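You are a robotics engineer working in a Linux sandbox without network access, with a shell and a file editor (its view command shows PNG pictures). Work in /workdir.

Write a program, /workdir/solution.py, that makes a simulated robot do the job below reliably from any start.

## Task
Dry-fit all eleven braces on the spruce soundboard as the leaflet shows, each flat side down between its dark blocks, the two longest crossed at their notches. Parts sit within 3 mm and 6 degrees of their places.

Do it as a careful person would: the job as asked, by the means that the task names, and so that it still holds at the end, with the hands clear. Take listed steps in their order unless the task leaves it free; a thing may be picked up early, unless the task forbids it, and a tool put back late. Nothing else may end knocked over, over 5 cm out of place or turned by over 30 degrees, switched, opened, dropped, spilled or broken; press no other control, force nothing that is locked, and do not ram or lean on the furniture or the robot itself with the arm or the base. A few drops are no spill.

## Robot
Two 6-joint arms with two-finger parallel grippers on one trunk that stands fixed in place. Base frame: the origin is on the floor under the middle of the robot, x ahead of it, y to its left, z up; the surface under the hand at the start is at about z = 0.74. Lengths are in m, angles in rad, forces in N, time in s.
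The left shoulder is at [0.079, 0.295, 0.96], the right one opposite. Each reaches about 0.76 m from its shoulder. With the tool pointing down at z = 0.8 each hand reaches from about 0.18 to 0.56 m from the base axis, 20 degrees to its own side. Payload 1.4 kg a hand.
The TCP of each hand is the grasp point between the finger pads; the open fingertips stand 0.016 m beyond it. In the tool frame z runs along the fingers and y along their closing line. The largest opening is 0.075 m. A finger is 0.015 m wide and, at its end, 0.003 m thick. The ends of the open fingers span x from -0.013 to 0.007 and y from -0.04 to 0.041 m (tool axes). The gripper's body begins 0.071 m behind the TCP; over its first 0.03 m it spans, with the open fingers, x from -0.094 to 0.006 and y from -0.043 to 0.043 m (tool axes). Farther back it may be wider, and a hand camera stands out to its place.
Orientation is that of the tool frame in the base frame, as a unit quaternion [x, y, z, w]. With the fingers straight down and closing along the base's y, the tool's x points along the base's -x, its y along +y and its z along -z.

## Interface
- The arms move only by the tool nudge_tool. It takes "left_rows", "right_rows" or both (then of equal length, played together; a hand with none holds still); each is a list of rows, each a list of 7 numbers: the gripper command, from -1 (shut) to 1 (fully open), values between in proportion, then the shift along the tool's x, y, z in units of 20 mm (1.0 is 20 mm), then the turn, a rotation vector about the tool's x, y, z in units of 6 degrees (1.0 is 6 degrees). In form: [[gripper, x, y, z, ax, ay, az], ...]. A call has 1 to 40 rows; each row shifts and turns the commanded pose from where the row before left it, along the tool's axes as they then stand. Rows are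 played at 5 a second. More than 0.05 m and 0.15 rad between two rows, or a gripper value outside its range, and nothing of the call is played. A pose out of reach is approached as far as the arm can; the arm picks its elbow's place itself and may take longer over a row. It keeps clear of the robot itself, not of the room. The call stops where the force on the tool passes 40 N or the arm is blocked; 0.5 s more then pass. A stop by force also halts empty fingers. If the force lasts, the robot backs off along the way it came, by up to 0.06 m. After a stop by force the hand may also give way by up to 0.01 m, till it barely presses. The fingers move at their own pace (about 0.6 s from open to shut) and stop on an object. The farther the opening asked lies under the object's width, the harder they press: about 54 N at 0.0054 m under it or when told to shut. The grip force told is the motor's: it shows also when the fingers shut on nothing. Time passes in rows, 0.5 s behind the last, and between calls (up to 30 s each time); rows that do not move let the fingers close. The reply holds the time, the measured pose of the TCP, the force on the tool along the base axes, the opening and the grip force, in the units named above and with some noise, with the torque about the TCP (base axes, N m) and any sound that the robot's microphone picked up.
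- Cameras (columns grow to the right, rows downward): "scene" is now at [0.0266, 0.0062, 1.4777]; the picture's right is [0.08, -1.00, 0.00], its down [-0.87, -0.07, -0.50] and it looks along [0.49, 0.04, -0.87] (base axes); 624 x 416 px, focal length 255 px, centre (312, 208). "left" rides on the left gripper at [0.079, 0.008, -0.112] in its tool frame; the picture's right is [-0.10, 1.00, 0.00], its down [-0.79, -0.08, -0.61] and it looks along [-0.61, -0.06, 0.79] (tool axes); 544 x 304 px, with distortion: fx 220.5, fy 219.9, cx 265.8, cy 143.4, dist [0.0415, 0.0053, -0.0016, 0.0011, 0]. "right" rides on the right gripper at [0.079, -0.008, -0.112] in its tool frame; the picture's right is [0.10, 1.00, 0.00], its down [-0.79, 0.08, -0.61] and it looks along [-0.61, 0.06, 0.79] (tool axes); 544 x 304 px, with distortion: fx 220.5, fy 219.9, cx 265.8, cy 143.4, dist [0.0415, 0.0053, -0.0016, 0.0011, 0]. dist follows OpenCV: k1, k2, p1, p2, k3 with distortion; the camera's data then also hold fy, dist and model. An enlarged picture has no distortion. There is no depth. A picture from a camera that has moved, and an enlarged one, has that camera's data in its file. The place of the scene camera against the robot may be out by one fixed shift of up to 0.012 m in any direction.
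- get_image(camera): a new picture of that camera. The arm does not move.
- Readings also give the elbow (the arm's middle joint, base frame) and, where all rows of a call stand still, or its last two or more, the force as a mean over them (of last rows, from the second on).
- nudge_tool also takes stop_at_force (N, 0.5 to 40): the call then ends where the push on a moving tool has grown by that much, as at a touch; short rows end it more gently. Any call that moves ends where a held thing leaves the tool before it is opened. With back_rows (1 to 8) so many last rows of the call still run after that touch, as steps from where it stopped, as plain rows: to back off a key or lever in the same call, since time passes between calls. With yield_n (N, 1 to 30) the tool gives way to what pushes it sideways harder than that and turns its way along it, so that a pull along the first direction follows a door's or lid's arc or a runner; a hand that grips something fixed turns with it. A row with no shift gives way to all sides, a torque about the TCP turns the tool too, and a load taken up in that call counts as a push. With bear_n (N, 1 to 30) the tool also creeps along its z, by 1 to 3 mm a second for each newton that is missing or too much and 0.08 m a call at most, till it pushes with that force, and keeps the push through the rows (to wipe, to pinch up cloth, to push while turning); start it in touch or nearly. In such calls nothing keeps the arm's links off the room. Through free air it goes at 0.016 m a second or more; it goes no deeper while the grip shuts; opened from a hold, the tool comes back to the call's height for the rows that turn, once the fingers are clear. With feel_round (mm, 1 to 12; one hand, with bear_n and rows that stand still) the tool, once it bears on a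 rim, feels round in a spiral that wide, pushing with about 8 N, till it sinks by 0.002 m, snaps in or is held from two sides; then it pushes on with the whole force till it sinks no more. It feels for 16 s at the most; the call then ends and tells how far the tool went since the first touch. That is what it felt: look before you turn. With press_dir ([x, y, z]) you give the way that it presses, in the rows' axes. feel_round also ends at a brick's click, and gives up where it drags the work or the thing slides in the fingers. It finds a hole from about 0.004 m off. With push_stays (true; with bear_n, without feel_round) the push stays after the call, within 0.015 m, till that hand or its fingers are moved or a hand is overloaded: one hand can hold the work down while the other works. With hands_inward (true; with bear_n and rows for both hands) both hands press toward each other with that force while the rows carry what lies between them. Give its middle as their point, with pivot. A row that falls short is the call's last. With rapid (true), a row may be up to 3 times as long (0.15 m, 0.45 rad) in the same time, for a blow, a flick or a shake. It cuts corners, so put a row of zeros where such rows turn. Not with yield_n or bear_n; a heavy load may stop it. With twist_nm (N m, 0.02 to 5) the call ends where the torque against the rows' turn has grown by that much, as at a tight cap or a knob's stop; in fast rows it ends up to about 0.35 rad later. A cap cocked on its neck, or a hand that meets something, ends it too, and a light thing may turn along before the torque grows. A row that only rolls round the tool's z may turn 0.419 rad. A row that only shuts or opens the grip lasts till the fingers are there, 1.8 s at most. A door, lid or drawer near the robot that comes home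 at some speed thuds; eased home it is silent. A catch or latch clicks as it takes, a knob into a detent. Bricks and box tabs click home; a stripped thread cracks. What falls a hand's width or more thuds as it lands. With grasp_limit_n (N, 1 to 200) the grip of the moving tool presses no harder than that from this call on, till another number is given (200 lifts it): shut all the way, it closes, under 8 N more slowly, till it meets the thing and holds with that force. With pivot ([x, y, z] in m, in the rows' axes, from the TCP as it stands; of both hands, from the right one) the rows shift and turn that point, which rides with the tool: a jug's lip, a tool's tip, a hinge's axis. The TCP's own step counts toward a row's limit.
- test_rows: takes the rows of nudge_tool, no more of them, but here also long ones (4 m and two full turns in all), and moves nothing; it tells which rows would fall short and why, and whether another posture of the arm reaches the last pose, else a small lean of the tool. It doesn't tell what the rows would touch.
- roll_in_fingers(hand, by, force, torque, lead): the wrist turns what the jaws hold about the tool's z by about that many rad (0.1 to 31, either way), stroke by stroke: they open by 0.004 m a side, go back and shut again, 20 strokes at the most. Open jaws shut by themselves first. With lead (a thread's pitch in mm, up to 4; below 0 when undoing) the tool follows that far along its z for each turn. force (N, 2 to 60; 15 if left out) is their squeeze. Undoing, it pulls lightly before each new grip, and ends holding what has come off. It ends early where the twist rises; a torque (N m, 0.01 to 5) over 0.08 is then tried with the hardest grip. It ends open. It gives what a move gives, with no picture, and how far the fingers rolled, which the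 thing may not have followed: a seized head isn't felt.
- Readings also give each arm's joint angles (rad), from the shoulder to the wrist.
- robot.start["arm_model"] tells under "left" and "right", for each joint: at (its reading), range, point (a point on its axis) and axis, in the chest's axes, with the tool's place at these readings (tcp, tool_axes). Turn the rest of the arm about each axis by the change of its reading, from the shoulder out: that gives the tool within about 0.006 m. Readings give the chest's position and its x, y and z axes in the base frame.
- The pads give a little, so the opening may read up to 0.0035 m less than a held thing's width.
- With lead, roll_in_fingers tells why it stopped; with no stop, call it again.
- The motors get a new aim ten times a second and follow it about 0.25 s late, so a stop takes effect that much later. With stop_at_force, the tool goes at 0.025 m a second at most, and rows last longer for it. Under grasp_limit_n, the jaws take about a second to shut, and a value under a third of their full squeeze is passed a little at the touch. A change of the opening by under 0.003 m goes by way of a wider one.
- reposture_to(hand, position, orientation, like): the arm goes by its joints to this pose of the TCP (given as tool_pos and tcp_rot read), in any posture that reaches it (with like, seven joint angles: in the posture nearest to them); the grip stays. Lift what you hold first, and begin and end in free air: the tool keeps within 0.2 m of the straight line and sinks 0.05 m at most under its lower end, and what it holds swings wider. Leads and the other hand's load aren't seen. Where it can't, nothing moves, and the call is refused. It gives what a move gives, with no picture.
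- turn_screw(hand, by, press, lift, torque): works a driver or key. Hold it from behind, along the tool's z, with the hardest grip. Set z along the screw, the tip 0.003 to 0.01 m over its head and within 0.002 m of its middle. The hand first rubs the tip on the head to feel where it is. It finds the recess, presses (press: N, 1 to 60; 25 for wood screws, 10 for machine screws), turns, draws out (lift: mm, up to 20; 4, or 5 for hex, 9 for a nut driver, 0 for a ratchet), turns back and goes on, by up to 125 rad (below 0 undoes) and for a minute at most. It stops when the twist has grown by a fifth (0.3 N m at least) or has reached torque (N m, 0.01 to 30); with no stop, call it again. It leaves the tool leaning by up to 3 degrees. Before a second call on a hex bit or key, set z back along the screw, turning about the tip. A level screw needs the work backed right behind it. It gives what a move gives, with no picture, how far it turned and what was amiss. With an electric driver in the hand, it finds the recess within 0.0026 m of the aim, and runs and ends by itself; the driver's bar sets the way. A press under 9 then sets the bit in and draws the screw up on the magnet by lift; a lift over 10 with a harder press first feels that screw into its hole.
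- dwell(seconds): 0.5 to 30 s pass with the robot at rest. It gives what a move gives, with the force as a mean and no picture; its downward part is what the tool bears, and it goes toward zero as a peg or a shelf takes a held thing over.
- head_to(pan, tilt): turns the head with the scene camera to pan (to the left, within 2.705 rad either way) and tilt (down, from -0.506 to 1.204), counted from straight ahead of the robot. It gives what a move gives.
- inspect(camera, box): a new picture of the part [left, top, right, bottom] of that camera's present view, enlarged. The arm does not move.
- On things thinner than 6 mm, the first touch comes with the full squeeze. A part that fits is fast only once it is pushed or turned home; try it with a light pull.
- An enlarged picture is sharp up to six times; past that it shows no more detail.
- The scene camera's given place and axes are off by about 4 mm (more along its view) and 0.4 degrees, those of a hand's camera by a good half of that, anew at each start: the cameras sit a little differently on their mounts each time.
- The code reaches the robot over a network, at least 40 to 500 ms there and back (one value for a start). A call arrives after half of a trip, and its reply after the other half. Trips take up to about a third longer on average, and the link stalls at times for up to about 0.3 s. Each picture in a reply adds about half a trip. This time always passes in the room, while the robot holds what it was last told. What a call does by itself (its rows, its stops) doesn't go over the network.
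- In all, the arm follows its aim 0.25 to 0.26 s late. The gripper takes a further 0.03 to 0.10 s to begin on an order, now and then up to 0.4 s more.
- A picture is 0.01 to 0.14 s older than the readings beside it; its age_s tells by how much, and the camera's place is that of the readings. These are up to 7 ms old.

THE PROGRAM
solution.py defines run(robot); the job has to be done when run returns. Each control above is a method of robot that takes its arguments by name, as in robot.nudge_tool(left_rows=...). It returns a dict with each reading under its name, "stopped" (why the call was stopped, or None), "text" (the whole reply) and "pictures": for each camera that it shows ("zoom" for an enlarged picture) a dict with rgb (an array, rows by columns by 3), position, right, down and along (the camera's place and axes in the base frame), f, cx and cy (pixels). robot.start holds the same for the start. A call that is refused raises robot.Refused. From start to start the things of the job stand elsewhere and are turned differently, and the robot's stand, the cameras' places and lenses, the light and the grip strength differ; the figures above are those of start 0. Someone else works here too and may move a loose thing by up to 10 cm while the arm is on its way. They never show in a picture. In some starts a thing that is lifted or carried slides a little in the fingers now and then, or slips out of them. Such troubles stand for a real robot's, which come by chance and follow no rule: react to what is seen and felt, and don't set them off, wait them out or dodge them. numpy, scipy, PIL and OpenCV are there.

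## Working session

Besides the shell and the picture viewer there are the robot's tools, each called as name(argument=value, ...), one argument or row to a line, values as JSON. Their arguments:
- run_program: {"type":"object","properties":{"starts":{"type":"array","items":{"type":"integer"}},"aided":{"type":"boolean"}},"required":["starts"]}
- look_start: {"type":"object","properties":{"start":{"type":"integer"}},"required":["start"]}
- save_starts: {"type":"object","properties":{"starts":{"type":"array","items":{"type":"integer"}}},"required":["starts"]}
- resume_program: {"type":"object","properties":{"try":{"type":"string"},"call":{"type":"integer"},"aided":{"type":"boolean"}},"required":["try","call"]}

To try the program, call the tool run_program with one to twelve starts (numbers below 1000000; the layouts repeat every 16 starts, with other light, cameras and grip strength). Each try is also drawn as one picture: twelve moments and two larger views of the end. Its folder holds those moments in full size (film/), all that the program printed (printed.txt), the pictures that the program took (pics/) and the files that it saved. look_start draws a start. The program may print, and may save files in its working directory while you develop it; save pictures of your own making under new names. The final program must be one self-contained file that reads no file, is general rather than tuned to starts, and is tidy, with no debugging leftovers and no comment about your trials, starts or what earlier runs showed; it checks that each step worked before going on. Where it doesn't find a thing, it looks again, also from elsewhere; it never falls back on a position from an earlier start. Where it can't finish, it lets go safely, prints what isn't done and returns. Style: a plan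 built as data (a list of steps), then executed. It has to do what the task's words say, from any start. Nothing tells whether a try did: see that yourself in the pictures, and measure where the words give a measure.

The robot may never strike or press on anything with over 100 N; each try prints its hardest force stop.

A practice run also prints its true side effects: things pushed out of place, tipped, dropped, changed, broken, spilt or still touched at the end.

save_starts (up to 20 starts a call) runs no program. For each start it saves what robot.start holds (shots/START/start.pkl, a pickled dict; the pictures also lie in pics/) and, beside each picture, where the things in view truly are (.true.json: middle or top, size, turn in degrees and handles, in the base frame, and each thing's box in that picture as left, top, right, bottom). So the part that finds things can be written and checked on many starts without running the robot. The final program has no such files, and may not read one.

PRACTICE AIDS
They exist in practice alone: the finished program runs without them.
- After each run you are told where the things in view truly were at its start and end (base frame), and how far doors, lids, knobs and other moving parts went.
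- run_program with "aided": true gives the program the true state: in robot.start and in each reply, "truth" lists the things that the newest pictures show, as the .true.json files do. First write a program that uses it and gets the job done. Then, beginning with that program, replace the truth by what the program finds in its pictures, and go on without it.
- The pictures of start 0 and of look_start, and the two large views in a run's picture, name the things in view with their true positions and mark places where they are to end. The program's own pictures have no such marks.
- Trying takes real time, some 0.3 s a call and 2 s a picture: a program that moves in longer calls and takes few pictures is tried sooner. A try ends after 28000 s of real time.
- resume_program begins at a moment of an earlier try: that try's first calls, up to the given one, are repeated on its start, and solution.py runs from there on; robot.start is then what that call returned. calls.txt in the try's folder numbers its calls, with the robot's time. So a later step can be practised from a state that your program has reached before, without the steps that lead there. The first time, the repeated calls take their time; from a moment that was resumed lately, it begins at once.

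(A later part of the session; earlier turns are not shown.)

```bash
cd /workdir && cat src/f_plan.py; cat dev/hooks.py; cat dev/t23.py dev/t22.py dev/t9.py dev/par.sh
```

```text
# ---------------------------------------------------------------- choosing grips and places

TIP_HEIGHT = 2 * MM
STAND_OFF = pose(None, -0.05 * EZ)
PITCHES = np.array([0, 14, -14, 27, -27, 37, 44, 48]) * DEG
ROLLS = np.outer([8, 16, 24, 32, 39, 45, 49, 52, 55], [1, -1]).ravel() * DEG
PLAYS = np.array([0, 2.5, 4.5, 7, 10]) * MM  # Room between a brace and each open finger ...
PLAY_COSTS = np.array([np.inf, 2.0, 0.5, 0.1, 0])  # ... and what speaks against having no more.


@functools.cache
def grips(shape, quarter):
    """The grips from above on a brace rolled by quarter: tool poses in its frame, widths held and costs."""
    reach, found = shape.length / 2 - 9 * MM, []
    for x in np.linspace(-reach, reach, 2 * min(int(reach / (3 * MM)), 16) + 1):
        height = shape.top(x)
        if abs(x - shape.notch) < 15 * MM or height < (0.75 * shape.height if quarter % 2 else min(10.5 * MM, shape.height)):
            continue
        for heading, pitch in itertools.product((0, math.pi), PITCHES):
            R = tool_turn(heading, pitch)
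            G = inv(shape.rolled(quarter)) @ pose(R, (x - (R @ PAD_POINT)[0], 0, TIP_HEIGHT - (PAD @ R[2]).min()))
            if quarter % 2:
                G[2, 3] = height / 2
            marks = apply(inv(G), shape.marks)
            mark_in_view = ((marks[:, 0] > 0.008) & (marks[:, 0] < 0.06)).any()
            cost = pitch ** 2 + 10 * (x / shape.length) ** 2 + 4 * abs(x) + 0.15 * (not mark_in_view)
            on_taper = quarter % 2 and height < shape.height
            found.append((G, height if quarter % 2 else shape.width, cost + on_taper))
    return tuple(np.array(column) for column in zip(*found))


def bearing_point(shape):
    """Where a brace first bears on something as it goes into its seat."""
    return (shape.notch if shape is SHORT_CROSS else 0) * EX


def standing_off(arm, seat):
    """How far the held brace's bearing point is from its place, in the seat's axes."""
    point = apply(arm.hold, bearing_point(arm.load.shape))
    return (apply(arm.T, point) - apply(carrying(arm.load.shape, seat, arm.hold), point)) @ seat[:3, :3]


def leverage(shape, G):
    """What speaks against seating a brace with the grips G: far from where it bears, it turns in the fingers."""
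    lever = G[..., 0, :] @ np.r_[PAD_POINT, 1] - bearing_point(shape)[0]
    return np.square(lever / (0.035 if shape is SHORT_CROSS else 0.06))


def gripped_quarter(hold):
    """The roll in which a held brace would lie if it were put down with the fingers from above."""
    return round(math.atan2(-hold[2, 1], -hold[2, 2]) / (math.pi / 2)) % 4


def squared(shape, hold):
    """A brace's pose in the tool's axes once the closing pads have centred it and turned it flat to them."""
    footing = hold @ inv(shape.rolled(gripped_quarter(hold)))
    grip = apply(inv(hold), PAD_POINT)[0] * EX
    grip[2] = shape.top(grip[0]) / 2
    across = footing[:3, 1] * np.sign(footing[1, 1])
    R = rot(unit(np.cross(across, EY)) * math.acos(min(across[1], 1.0))) @ hold[:3, :3]
    return pose(R, apply(hold, grip) * [1, 0, 1] - R @ grip)


def carrying(shape, poses, hold):
    """The tool poses that bring a held brace to resting poses, or just above if the fingertips stand out below it."""
    tips = apply(shape.rolled(gripped_quarter(hold)) @ inv(hold), PAD)[:, 2].min()
    return pose(None, max(-tips, 0) * EZ) @ np.asarray(poses) @ inv(hold)


def swept_by_hand(count):
    """Points over the hand and over what its fingers sweep as they open: round the pads, and count times across them."""
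    rims = [np.vstack([np.linspace(a, b, 5) for a, b in zip(half, half[1:])]) for half in (FINGER[:6], FINGER[:5:-1])]
    return np.vstack([filled(HAND_SOLIDS, 5)] + [(x, part * (0.018 + thick), z) for part in np.linspace(-1, 1, count + 3)
                                                 for x, z, thick in np.linspace(*rims, count).reshape(-1, 3)])


def nudges(shape, quarter):
    """Ways to shift a lying brace with shut fingers, in its footing's frame: the point touched, and the change."""
    reach, width = shape.length / 2, shape.across(quarter)[0]
    for end, side in itertools.product((-1, 1), (-1, 1)):
        pivot = pose(None, -0.45 * end * reach * EX)
        swing = pivot @ pose(rot(-end * side * 40 * DEG * EZ)) @ inv(pivot)
        yield np.array([end * (reach - 7 * MM), side * width / 2, 0]), swing
    for sign, far in itertools.product((-1, 1), (0.025, 0.06)):
        yield sign * reach * EX, pose(None, -sign * far * EX)
        yield sign * width / 2 * EY, pose(None, -sign * far * EY)


def best_of_each_turn(poses, costs, span=1.0):
    """Among grips with a finite cost, the cheapest one for each orientation and each span (m) along the brace."""
    best = {}
    for i in np.argsort(costs):
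        if np.isfinite(costs[i]):
            best.setdefault((*np.round(poses[i][:3, :3], 2).ravel(), round(poses[i][0, 3] / span)), i)
    return list(best.values())


def cheapest(options):
    return min((option for option in options if option), key=lambda option: option.cost, default=None)


class Room:
    """Tells where a hand fits among the things on the table."""
    RIM = np.vstack([np.linspace(a, b, 5) for a, b in zip(FINGER, FINGER[1:])])
    FINGERS = np.array([(x, side * (1e-6 + outer * thick), z) for x, z, thick in RIM
                        for outer in (0, 1) for side in (-1, 1)])
    HAND = filled(HAND_SOLIDS)

    def __init__(self, relief):
        self.relief, self.near, self.far = relief, relief.widened(MM), relief.widened(12 * MM)

    def fingers_fit(self, poses, gaps):
        points = apply_each(poses, self.FINGERS + np.reshape(gaps, (-1, 1, 1)) / 2 * np.sign(self.FINGERS) * EY)
        return (points[..., 2] > self.near.at(points) - MM).all(1)

    def fits(self, poses, gaps):
        points = apply_each(poses, self.HAND)
        return (points[..., 2] > self.far.at(points) + 4 * MM).all(1) & self.fingers_fit(poses, gaps)

    def play(self, poses, widths):
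        """For tool poses round things of these widths: the index of the largest play that the fingers can have."""
        wider = [self.fingers_fit(poses, widths + 2 * play) for play in PLAYS[1:]]
        return np.cumprod(wider, 0).sum(0) * self.fits(poses, widths)

    def opening(self, T, width):
        return width + 2 * PLAYS[max(self.play(T[None], width)[0], 1)]

    def admits(self, arm, T, gap):
        """Whether a tool pose will do, if only just."""
        return arm.model.strain(inv(arm.drift) @ T, ArmModel.WORKING) < np.inf and self.fits(shifted(T, MM * EZ)[None], gap)

    def effort(self, arm, poses, widths):
        """What speaks against each of these tool poses; infinite where the hand cannot get or does not fit."""
        effort = arm.model.strain(poses)
        able = np.isfinite(effort)
        effort[able] += PLAY_COSTS[self.play(poses[able], np.broadcast_to(widths, len(poses))[able])]
        return effort


Step = collections.namedtuple("Step", "action details")  # A method of Workshop, and its arguments.
Option = collections.namedtuple("Option", "cost steps")
Pick = collections.namedtuple("Pick", "cost arm ready span grip width hold")
Pick.__doc__ = """The tool's poses in the brace's frame, open round a span and shut on a width, and the hold it gets."""


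class Planner:
    """Chooses the steps that bring one brace into its slot or nearer to it; without a slot, out of the way."""
    REGRIP_COST, HAND_OVER_COST, NUDGE_COST, DETOUR_COST = 1.2, 3.0, 4.0, 9.0
    GIVING, TAKING = cKDTree(swept_by_hand(10)), swept_by_hand(2)

    def __init__(self, arms, bench, brace, slot, random, whim=0.0):
        self.arms, self.bench, self.brace, self.shape, self.random = arms, bench, brace, brace.shape, random
        self.whim = whim  # How much chance has a say, so that a choice that has failed is not made again and again.
        self.room = Room(bench.relief(without=brace))
        self.seats = [] if slot is None else slot.seats(bench.soundboard)

    def from_table(self):
        """The best way on from where the brace lies, or None."""
        picks = self.picks(self.brace.T) or self.picks(self.brace.T, ROLLS)
        doubt = picks[0].cost + 2 * self.brace.attempts if picks else np.inf
        if doubt > self.NUDGE_COST:
            nudge = self.nudge()
            if not picks or nudge and nudge.cost < doubt:
                return nudge

        def after(pick, option):
            return option and Option(pick.cost + option.cost, [Step("pick_up", (self.brace, pick))] + option.steps)

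        best = cheapest(after(pick, self.into_slot(pick.arm, pick.hold)) for pick in picks)
        for arm in self.arms.values():
            own = [pick for pick in picks if pick.arm is arm]
            span = self.shape.length / 5
            for i in best_of_each_turn([inv(pick.hold) for pick in own], [pick.cost for pick in own], span):
                limit = best.cost - own[i].cost if best else np.inf
                best = cheapest([best, after(own[i], self.from_hand(arm, own[i].hold, limit))])
        return best or self.nudge()

    def from_hand(self, arm, hold, limit=np.inf):
        """The best way on with the brace held so, or None. Ways that cost more than limit may be left out."""
        best = self.into_slot(arm, hold)
        for way, least in ((self.onto_spot, self.REGRIP_COST), (self.into_other_hand, self.HAND_OVER_COST)):
            if least < min(limit, best.cost if best else np.inf):
                best = cheapest([best, way(arm, hold)])
        return best

    def picks(self, T, rolls=(0,)):
        """The ways to grip the brace at the pose T, best first. A rolled tool reaches farther across a brace."""
        quarter = self.shape.footing(T)[1]
        (G, widths, costs), lying = grips(self.shape, quarter), self.shape.rolled(quarter)
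        (width, height), found = self.shape.across(quarter), []
        for arm, roll in itertools.product(self.arms.values(), rolls):
            sin, cos, above = abs(math.sin(roll)), math.cos(roll), height - TIP_HEIGHT
            bite = above * cos - width * sin  # How far the upper finger gets past the brace's edge.
            if bite < 1.1 * MM:
                continue
            tip = pose(None, (0, -np.sign(roll) * width / 2, TIP_HEIGHT))
            shut = tip @ pose(rot(roll * EX)) @ inv(tip)
            wider = width * (cos - 1) + above * sin
            ready = shifted(shut @ pose(None, np.sign(roll) * wider / 2 * EY), 4.5 * MM * sin * EZ)
            ready, shut = (inv(lying) @ change @ lying @ G for change in (ready, shut))
            totals = costs + self.room.effort(arm, T @ ready, widths + wider) + 16 * roll ** 2
            totals += max(4 - bite / MM, 0) + self.whim * self.random.random(len(G))
            found += [Pick(totals[i], arm, ready[i], widths[i] + wider, shut[i], widths[i], inv(G[i]))
                      for i in np.flatnonzero(totals < np.inf)]
        return sorted(found, key=lambda pick: pick.cost)

    def into_slot(self, arm, hold):
        if not self.seats or gripped_quarter(hold):
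            return None
        efforts = self.room.effort(arm, carrying(self.shape, self.seats, hold), self.shape.width)
        if efforts.min() == np.inf:
            return None
        step = Step("insert", (arm, self.seats[efforts.argmin()]))
        return Option(efforts.min() + leverage(self.shape, inv(hold)), [step])

    def free_spots(self):
        """Level places with room round them, as footing frames, and what speaks against going on from each."""
        xs, ys, yaws = np.arange(0.2, 0.66, 0.015), np.arange(-0.66, 0.67, 0.015), np.arange(0, 360, 15) * DEG
        spots = np.repeat([pose(rot(yaw * EZ)) for yaw in yaws], len(xs) * len(ys), 0)
        spots[:, :2, 3] = np.tile(list(itertools.product(xs, ys)), (len(yaws), 1))
        spots[:, 2, 3] = self.room.relief.at(spots[:, :3, 3])
        spots = spots[spots[:, 2, 3] < SOUNDBOARD_Z - MM]
        lowest = Relief(-self.room.relief.heights * self.bench.clear).widened(self.shape.width / 2 + 10 * MM)
        along = np.linspace(*self.shape.ends, int(self.shape.length / (8 * MM)) + 2)

        def has_room(margin):
            highest = self.room.relief.widened(self.shape.width / 2 + margin)
            return highest.at(apply_each(spots, along)).max(1) < spots[:, 2, 3] + MM

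        spots = spots[lowest.at(apply_each(spots, np.linspace(*self.shape.ends, 5) * 0.7)).max(1) < MM - spots[:, 2, 3]]
        spots = spots[has_room(4 * MM)]
        remote = np.linalg.norm(spots[:, :2, 3] - (0.33, 0), axis=1)
        onward = self.DETOUR_COST + 10 * remote if self.seats else np.zeros(len(spots))
        G, widths, costs = grips(self.shape, 0)
        for arm, seat in itertools.product(self.arms.values(), self.seats):
            totals = costs + self.room.effort(arm, seat @ G, widths) + leverage(self.shape, G)
            for i in best_of_each_turn(G, totals, span=0.1):
                onward = np.minimum(onward, totals[i] + 3 * arm.model.strain(spots @ G[i]))
        return spots, onward + remote + 3 * ~has_room(12 * MM)

    def onto_spot(self, arm, hold):
        """Puts the brace down where it can be gripped anew."""
        spots, onward = self.free_spots
        quarter = gripped_quarter(hold)
        lying = spots @ self.shape.rolled(quarter)
        poses = carrying(self.shape, lying, hold)
        best = np.argsort(onward + 2 * arm.model.strain(poses))[:60]
        totals = onward[best] + 2 * self.room.effort(arm, poses[best], self.shape.across(quarter)[0])
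        if not np.isfinite(totals).any():
            return None
        cost = totals.min() + self.REGRIP_COST + self.DETOUR_COST * min(quarter, 4 - quarter)
        return Option(cost, [Step("put_down", (arm, lying[best[totals.argmin()]]))])

    def into_other_hand(self, giver, hold):
        """Hands the brace over in the air. The new grip is from its top or, if that is too far round, its side."""
        taker = self.arms[OTHER[giver.hand]]
        G, widths, costs = grips(self.shape, 1 if gripped_quarter(hold) == 2 else 0)
        gaps = np.minimum(self.GIVING.query(apply_each(hold @ G, self.TAKING), distance_upper_bound=0.03)[0], 0.03)
        tips = self.TAKING[:, 2] > -0.035
        spare = np.minimum(gaps[:, tips].min(1) - 5 * MM, gaps[:, ~tips].min(1) - 16 * MM)
        costs = np.where(spare > 0, costs + 1.4 - 100 * spare, np.inf)
        if self.seats and gripped_quarter(hold) != 2:
            efforts = [self.room.effort(taker, seat @ G, widths) for seat in self.seats]
            ranks = costs + np.minimum(np.min(efforts, 0) + leverage(self.shape, G), 2 * self.REGRIP_COST)
        else:
            ranks = costs
        options = []
        for i in best_of_each_turn(G, ranks)[:6]:
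            cost, T = self.meeting_place(giver, inv(hold), taker, G[i])
            then = cost < np.inf and cheapest(way(taker, inv(G[i])) for way in (self.into_slot, self.onto_spot))
            if then:
                step = Step("hand_over", (giver, T, Pick(0, taker, G[i], widths[i], G[i], widths[i], inv(G[i]))))
< truncated lines 276-279 >
...ing, taker, taking):
        """The cost of the best pose in the air for a brace that two hands grip so, and that pose."""
        up = -unit((giving[:3, 2] + taking[:3, 2]) * [0, 1, 1])
        level = pose(np.array([EX, np.cross(up, EX), up])) @ pose(None, -(giving[:3, 3] + taking[:3, 3]) / 2)
        frames = np.tile(np.eye(4), (1500, 1, 1))
        angles = self.random.uniform(-1, 1, (len(frames), 2)) * (0.3, math.pi)
        frames[:, :3, :3] = Rotation.from_euler("xz", angles).as_matrix()
        frames[:, :3, 3] = self.random.uniform((0.28, -0.3, 0.82), (0.6, 0.3, 0.82), (len(frames), 3))
        totals = angles[:, 0] ** 2 + 3 * np.linalg.norm(frames[:, :2, 3] - self.bench.soundboard[:2, 3], axis=1) + 0.8
        parts = [(giver, frames @ level @ giving), (taker, frames @ level @ taking)]
        for arm, poses in parts:
            totals += arm.model.strain(poses) + arm.model.strain(poses @ STAND_OFF)
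            totals -= 2 * SIDE[arm.hand] * apply_each(poses, WRIST_IN_TOOL[None])[:, 0, 1]
        for i in np.argsort(totals)[:min(8, np.isfinite(totals).sum())]:
            one, other = (arm.limbs_at(poses[i]) for arm, poses in parts)
            if cKDTree(one).query(other)[0].min() > 0.05 and all(self.room.play(p[[i]], 0.03) for _, p in parts):
                return totals[i], frames[i] @ level
        return np.inf, None

    def nudge(self):
        """Where no good grip fits, the shut fingers shift the brace along the table toward where one does."""
        footing, quarter = self.shape.footing(self.brace.T)
        crowded, options = Room(self.bench.relief()), []
        angles = self.random.uniform((-math.pi, -0.4, -1.0), (math.pi, 0.8, 1.0), (3000, 3))
        turns = np.array([pose(R, -R @ FINGERTIP) for R in itertools.starmap(tool_turn, angles)])
        turns[:, 2, 3] -= apply_each(turns, Room.FINGERS)[..., 2].min(1)
        for touch, change in nudges(self.shape, quarter):
            onward = self.prospect([footing @ between(np.eye(4), change, part) @ self.shape.rolled(quarter)
                                    for part in np.linspace(0.15, 1, 7)])
            if onward == np.inf:
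                continue
            first, last = apply(footing, touch), apply(footing @ change, touch)
            run_up = unit(last - first) * 18 * MM
            for arm in self.arms.values():
                way = [pose(None, at + MM * EZ) @ turns for at in np.linspace(first - run_up, last, 5)]
                totals = np.square(angles[:, 1:]).sum(1) + arm.model.strain(way[0]) + arm.model.strain(way[-1])
                able = np.argsort(totals)[:min(200, np.isfinite(totals).sum())]
                for room, poses in [(crowded, pose(None, 0.2 * run_up) @ way[0])] + [(self.room, poses) for poses in way]:
                    able = able[room.fits(poses[able], 0)]
                if len(able):
                    cost = self.NUDGE_COST + 0.5 * totals[able[0]] + onward + self.whim * self.random.random()
                    options.append(Option(cost, [Step("nudge", (self.brace, arm, way[0][able[0]], way[-1][able[0]]))]))
        return cheapest(options)

    def prospect(self, way):
        """What speaks against sliding the brace along these poses, and against going on from the last."""
        swept, place = apply_each(np.array(way), self.shape.middles), way[-1][:3, 3]
        near = self.room.relief.widened(self.shape.across(self.shape.footing(self.brace.T)[1])[0] / 2 - 2.5 * MM)
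        if (near.at(swept) > swept[..., 2]).any() or lookup(self.bench.clear, Relief.GRID.pixels(swept[-1])).mean() < 0.7:
            return np.inf
        sideways = abs(offset(self.brace.T, way[-1])[1])
        picks = self.picks(way[-1]) or self.picks(way[-1], ROLLS)
        remote = np.linalg.norm(np.abs(place[:2]) - (0.33, 0.2))
        return 30 * sideways + (picks[0].cost if picks else self.DETOUR_COST + 100 * remote)


# ======== dev hooks
import pickle, time, traceback
np.set_printoptions(precision=1, suppress=True, linewidth=200, sign=' ')
DEV = dict(n=0, fit=None, ws=None, truth=[], calls=0, t=0, al=[])
_fit = fit
def fit(S, r):
    DEV['fit'] = S
    return _fit(S, r)
_call = Link.call
def _call2(s, k, **kw):
    DEV['calls'] += 1
    r = _call(s, k, **kw)
    if r.get('truth'): DEV['truth'] = r['truth'] + [t for t in DEV['truth'] if DEV['calls'] - DEV.get('tc', 0) < 2 and not any(u['name'] == t['name'] and np.allclose(u['centre'], t['centre'], atol=.005) for u in r['truth'])]; DEV['tc'] = DEV['calls']
    DEV['t'] = r.get('time', DEV['t'])
    if k in ('nudge_tool', 'reposture_to'):
        odd = [l for l in r['text'].splitlines() if not l.startswith(('time', 'left_', 'right_', 'chest', 'head')) and 'joints allow' not in l and (r['stopped'] or 'stops so far' not in l)]
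        key = ''.join(c for c in ' '.join(odd) if not c.isdigit())
        if DEV.setdefault(key, 0) < 3 and odd or r['stopped']: log('TEXT', k, ' | '.join(odd)[:300])
        DEV[key] += 1
    return r
Link.call = _call2
def log(*a):
    with open('log.txt', 'a') as f: print('%4d %4.0f' % (DEV['calls'], DEV['t']), *a, file=f)
def ends(shape, T, seat): return (apply(inv(seat) @ T, shape.ends) - shape.ends).ravel()[[0, 1, 4, 2, 5]] * 1e3
def nearest_seat(shape, T):
    return min((s for sl in LEAFLET_ORDER if sl.shape is shape for s in sl.seats(DEV['ws'].bench.soundboard)), key=lambda s: np.linalg.norm(offset(s, T)))
def keep(tag, S=None, extra=()):
    S = S or DEV['fit']; views = list(dict.fromkeys(s.view for s in S)); out = []
    for v in views + list(extra):
        out.append(dict(jpg=cv2.imencode('.jpg', v.rgb.astype('u1')[..., ::-1], [1, 94, cv2.IMWRITE_JPEG_SAMPLING_FACTOR, cv2.IMWRITE_JPEG_SAMPLING_FACTOR_444])[1], f=v.f, centre=v.centre, T=v.T, hidden=cv2.imencode('.png', v.hidden)[1], prior=v.camera.prior, info=v.camera.information,
                        S=[(getattr(s.shape, 'name', 'blocks'), s.body.T, s.points.astype('f4'), s.miss.astype('f4')) for s in S if s.view is v]))
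    b = DEV['ws'].bench
    with open('looks.pkl', 'ab') as f: pickle.dump(dict(call=DEV['calls'], tag=tag, views=out, board=b.soundboard, braces=[r.T for r in b.braces], truth=DEV['truth'], arms={h: (a.T, a.hold, a.model.mount, a.sense('finger_gap')) for h, a in DEV['ws'].arms.items()},
        models={h: (a.model.numbers, a.model.covariance, a.model.told_mount) for h, a in DEV['ws'].arms.items()} if tag == 'survey' else None, scene_error=b.scene_error, spruce={h: [np.median(c, 0)] for h, c in DEV['ws'].spruce.items() if c}), f)
    return ' '.join('%d/%d' % (s.hits().sum(), len(s.miss)) for s in S)
def hook(cls, name, before=None, after=None):
    f = getattr(cls, name)
    def g(*a, **k):
        c = before(*a) if before else None
        try: DEV['ret'] = None; DEV['ret'] = r = f(*a, **k); return r
        except Setback as e:
            if not hasattr(e, 'told'): e.told = 1; log('SETBACK', e)
            raise
        finally:
            if after:
                try: after(c, *a)
                except Exception as e: log('hook failed', name, repr(e))
    setattr(cls, name, g)
def dpick(p):
    G = inv(p.hold); return '%s%+.0f/%.0f q%d roll%.0f c%.1f' % (p.arm.hand[0].upper(), apply(G, PAD_POINT)[0] * 1e3, math.asin(-G[0, 2] * np.sign(G[0, 0])) / DEG, gripped_quarter(p.hold), np.linalg.norm(offset(G, p.grip)[3:]) / DEG, p.cost)
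def where(arm):
    if arm.load is None or DEV.get('seat') is None: return ''
    return 'ends %s' % ends(arm.load.shape, arm.T @ arm.hold, DEV['seat'])
hook(Workshop, '__init__', lambda w, r: DEV.update(ws=w))
hook(Workshop, 'pick_up', lambda w, b, p: (DEV.update(seat=None), log('== PICK', b.shape.name, dpick(p), b.T[:3, 3] * 1e3)))
hook(Workshop, 'hand_over', lambda w, g, T, p: (DEV.update(seat=T), log('== HANDOVER', dpick(p), T[:3, 3] * 1e3)))
hook(Workshop, 'insert', lambda w, a, T: (DEV.update(seat=T), log('== INSERT')))
hook(Workshop, 'lower', None, lambda c, *a: DEV['ret'] is not None and not DEV['ret'] and log('NOTDOWN'))
hook(Workshop, 'put_down', lambda w, a, T: (DEV.update(seat=T), log('== PUT', T[:3, 3] * 1e3)))
hook(Workshop, 'nudge', lambda w, b, a, s, e: log('== NUDGE', b.shape.name, apply(inv(b.T), apply(s, FINGERTIP)) * 1e3, (e - s)[:3, 3] * 1e3, 'tilt %.0f' % (math.acos(-s[2, 2]) / DEG)))
hook(Workshop, 'search', lambda w, b: log('== SEARCH', b.shape.name))
hook(Workshop, 'calibrate', None, lambda c, w, a: log('calib', a.hand, len(a.model.samples), np.std([offset(a.model.camera(q, l)[0], s) for q, l, s, _ in a.model.samples], 0) * 1e3))
hook(Workshop, 'close_on', lambda w, b, p, g: offset(g, p.arm.T), lambda c, w, b, p, g: log('  close: off', c[:3] * 1e3, 'gap %.1f of %.1f' % (p.arm.sense('finger_gap') * 1e3, p.width * 1e3), 'F', p.arm.sense('grasp_force')))
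hook(Inspector, 'align', None, lambda c, i, v, r: DEV['al'].append('%.0f%%%d' % (100 * DEV['fit'][0].share(), len(DEV['fit'][0].miss))))
def al():
    s = ','.join(DEV['al']); DEV['al'] = []; return s
def tru(shape, T):
    c = [t for t in DEV['truth'] if t['name'] == shape.name]
    if not c: return ''
    t = min(c, key=lambda t: np.linalg.norm(t['centre'] - T[:3, 3])); z = apply(T, shape.corners)[:, 2] * 1e3
    return 'TRUE d%s t%d(%.0f)' % (np.round((apply(T, shape.middle) - t['centre']) * 1e3).astype(int), t['tilt'], math.acos(min(T[2, 2], 1)) / DEG)
def _ex(c, i, a, b, views):
    S = [s for s in DEV['fit'] if s.shape is b.shape]; T = S[0].body.T; e = ends(b.shape, T, nearest_seat(b.shape, T))
    log('  examine', al(), keep('examine'), '%.2f' % likeness(S[1:]), 'SEAT %s' % e if np.abs(e).max() < 30 else 'moved %s' % ends(b.shape, T, c), 'roll %.0f' % (offset(c, T)[3] / DEG), 'drift', (a.T - inv(a.drift) @ a.T)[:3, 3] * 1e3, tru(b.shape, T))
hook(Inspector, 'locate', lambda i, a, b, v: b.T, _ex)
hook(Inspector, 'view_across', None, lambda *a: DEV.update(across=DEV['ret']))
def _lh(c, i, a):
    S = [s for s in DEV['fit'] if s.shape is a.load.shape]
    log('  inhand' if DEV['ret'] else 'UNSURE', al(), keep('inhand', extra=[] if DEV['across'].aligned else [DEV['across']]), S and '%.2f' % likeness(S[1:] or S), 'slid', ends(a.load.shape, a.hold, c), where(a), tru(a.load.shape, a.T @ a.hold))
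    if np.abs(ends(a.load.shape, a.hold, c)).max() > 3.5: log('SLID', offset(c, a.hold) * [1e3, 1e3, 1e3, 57, 57, 57])
hook(Inspector, 'look_in_hand', lambda w, a: a.hold, _lh)
def _cr(c, a, goal, *r):
    if a.load is not None and DEV.get('seat') is not None: log('  creep', np.round(offset(DEV['seat'], goal @ a.hold)[:3] * 1e3).astype(int), where(a))
hook(Arm, 'creep', None, _cr)
hook(Arm, 'home_in', lambda a, g, *r: (DEV['calls'], a.T), lambda c, a, g, *r: log('  home', DEV['calls'] - c[0], (c[1] - g)[:3, 3] * 1e3, (a.T - g)[:3, 3] * 1e3))
hook(Bench, 'find_braces', lambda b, v, s: DEV.update(over=v), lambda c, b, v, s: v.f < 1000 and log('  sought', keep('search', [Sighting(v, BLOCKS, Body(b.soundboard))]), [r.shape.name for r in b.missing()]))
def _sv(c, w):
    b = w.bench; keep('survey', [Sighting(DEV['over'], BLOCKS, Body(b.soundboard))])
    log('survey', ''.join('X' if b.seated_in(s) else '.' for s in LEAFLET_ORDER), 'board', offset(c, b.soundboard)[[0, 1, 5]] * 1e3 if c is not None else b.soundboard[:2, 3] * 1e3, *(['MISSING', [r.shape.name for r in b.missing()]] if b.missing() else []))
    if c is not None and np.abs(offset(c, b.soundboard)[:2]).max() > .001: log('BOARD MOVED')
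hook(Workshop, 'survey', lambda w: w.bench.soundboard, _sv)
_run = run
def run(robot):
    t0 = time.time()
    try: _run(robot)
    except Exception: log(traceback.format_exc()); print(traceback.format_exc()[-600:])
    print('end', DEV['t'], 'real %.0f cpu %.0f' % (time.time() - t0, time.process_time()))
exec(open('dev/lib.py').read())
b=bench_of(8);arms=arms_of(8);rng=np.random.default_rng(0)
for k in range(4): b.braces[k].T=LEAFLET_ORDER[k].seats(b.soundboard)[0]
br=b.braces[4];P=Planner(arms,b,br,LEAFLET_ORDER[4],rng);ft,q=br.shape.footing(br.T);print(br.T,q)
for t,c in nudges(br.shape,q):
    way=[ft@between(np.eye(4),c,p)@br.shape.rolled(q) for p in np.linspace(.15,1,7)]
    sw=apply_each(np.array(way),br.shape.edges[::5,0])
    print(t*1e3,c[:2,3]*1e3,P.prospect(way),(P.room.relief.at(sw)>sw[...,2]+3*MM).sum(1),lookup(b.clear,Relief.GRID.pixels(way[-1][:3,3])))
h=b.relief().heights;im=np.clip((h-.735)*7000,0,255).astype('u1')+0*b.clear;im=np.dstack([im,im,im*b.clear]);p=Relief.GRID.pixels(br.T[:3,3]).astype(int)
cv2.imwrite('/tmp/b.png',cv2.resize(im[p[1]-160:p[1]+200,p[0]-120:p[0]+120][::-1,::-1],None,fx=2,fy=2,interpolation=0))
exec(open('dev/lib.py').read())
run,c=sys.argv[1].split(':');l=min((l for l in looks(run) if l['tag']=='survey'),key=lambda l:abs(l['call']-int(c)))
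v,_=view_of(l['views'][0]);b=Bench();b.soundboard=l['board']
for r,T in zip(b.braces,l['braces']): r.T=T
oc=Bench.candidates
def cand(s,view,wood,expl,shapes,loose):
    f=oc(s,view,wood,expl,shapes,loose);print([(x[1].shape.name,round(x[0],2)) for x in sorted(f,key=lambda x:-x[0])[:5]])
    im=view.rgb.astype('u1')[...,::-1].copy();im[(wood>0)&(expl==0)]=(0,0,255);im[(wood>0)&(expl>0)]=(255,0,0)
    px=view.project(apply(b.soundboard,SOUNDBOARD_OUTLINE))[0].astype(int);lo,hi=px.min(0),px.max(0)
    cv2.imwrite('dev/a.png',np.hstack([x[lo[1]:hi[1],lo[0]:hi[0]] for x in(im,view.rgb.astype('u1')[...,::-1])]));return f
Bench.candidates=cand
b.update(v);print([r.shape.name for r in b.missing()])
exec(open('dev/lib.py').read())
def d(p): 
    G=inv(p.hold);return '%s%+.0f/%.0f%s'%(p.arm.hand[0].upper(),apply(G,PAD_POINT)[0]*1e3,math.asin(-G[0,2]*np.sign(G[0,0]))/DEG+1e-6,'' if np.allclose(G,p.grip) else ' roll%.0f'%(np.linalg.norm(offset(G,p.grip)[3:])/DEG))
for s in map(int,sys.argv[1:]):
    b=bench_of(s);arms=arms_of(s);out=[];t0=time.time();rng=np.random.default_rng(0)
    for k,(slot,br) in enumerate(zip(LEAFLET_ORDER,b.braces)):
        o='%d:'%k
        for n in range(4):
            opt=Planner(arms,b,br,slot,rng).from_table()
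            if not opt: o+='NONE';break
            for st in opt.steps:
                if st.action=='pick_up': o+=d(st.details[1])
                if st.action=='hand_over': o+='=HO(%.2f,%.2f)='%tuple(st.details[1][:2,3])+d(st.details[2])
                if st.action=='put_down': br.T=st.details[1];o+='>'
                if st.action=='nudge':
                    ft,q=br.shape.footing(br.T);sh=(st.details[3]-st.details[2])[:3,3];t,c=min(nudges(br.shape,q),key=lambda n:np.linalg.norm(apply(ft@n[1],n[0])-apply(st.details[3],FINGERTIP)));br.T=ft@c@br.shape.rolled(q);o+='NUDGE%s tilt%.0f>'%(t*1e3,math.acos(-st.details[2][2,2])/DEG)
            if opt.cost>3: o+='(%.1f)'%opt.cost
            if st.action=='insert': break
        br.T=slot.seats(b.soundboard)[0];out.append(o)
    print(s,'%.0fs'%(time.time()-t0),' '.join(out))
export OMP_NUM_THREADS=1 OPENBLAS_NUM_THREADS=1; python3 $1 0 1 2 3 4 5 6 7 > /tmp/o1 2>&1 & python3 $1 8 9 10 11 12 13 14 15 > /tmp/o2 2>&1; wait; cat /tmp/o1 /tmp/o2
```

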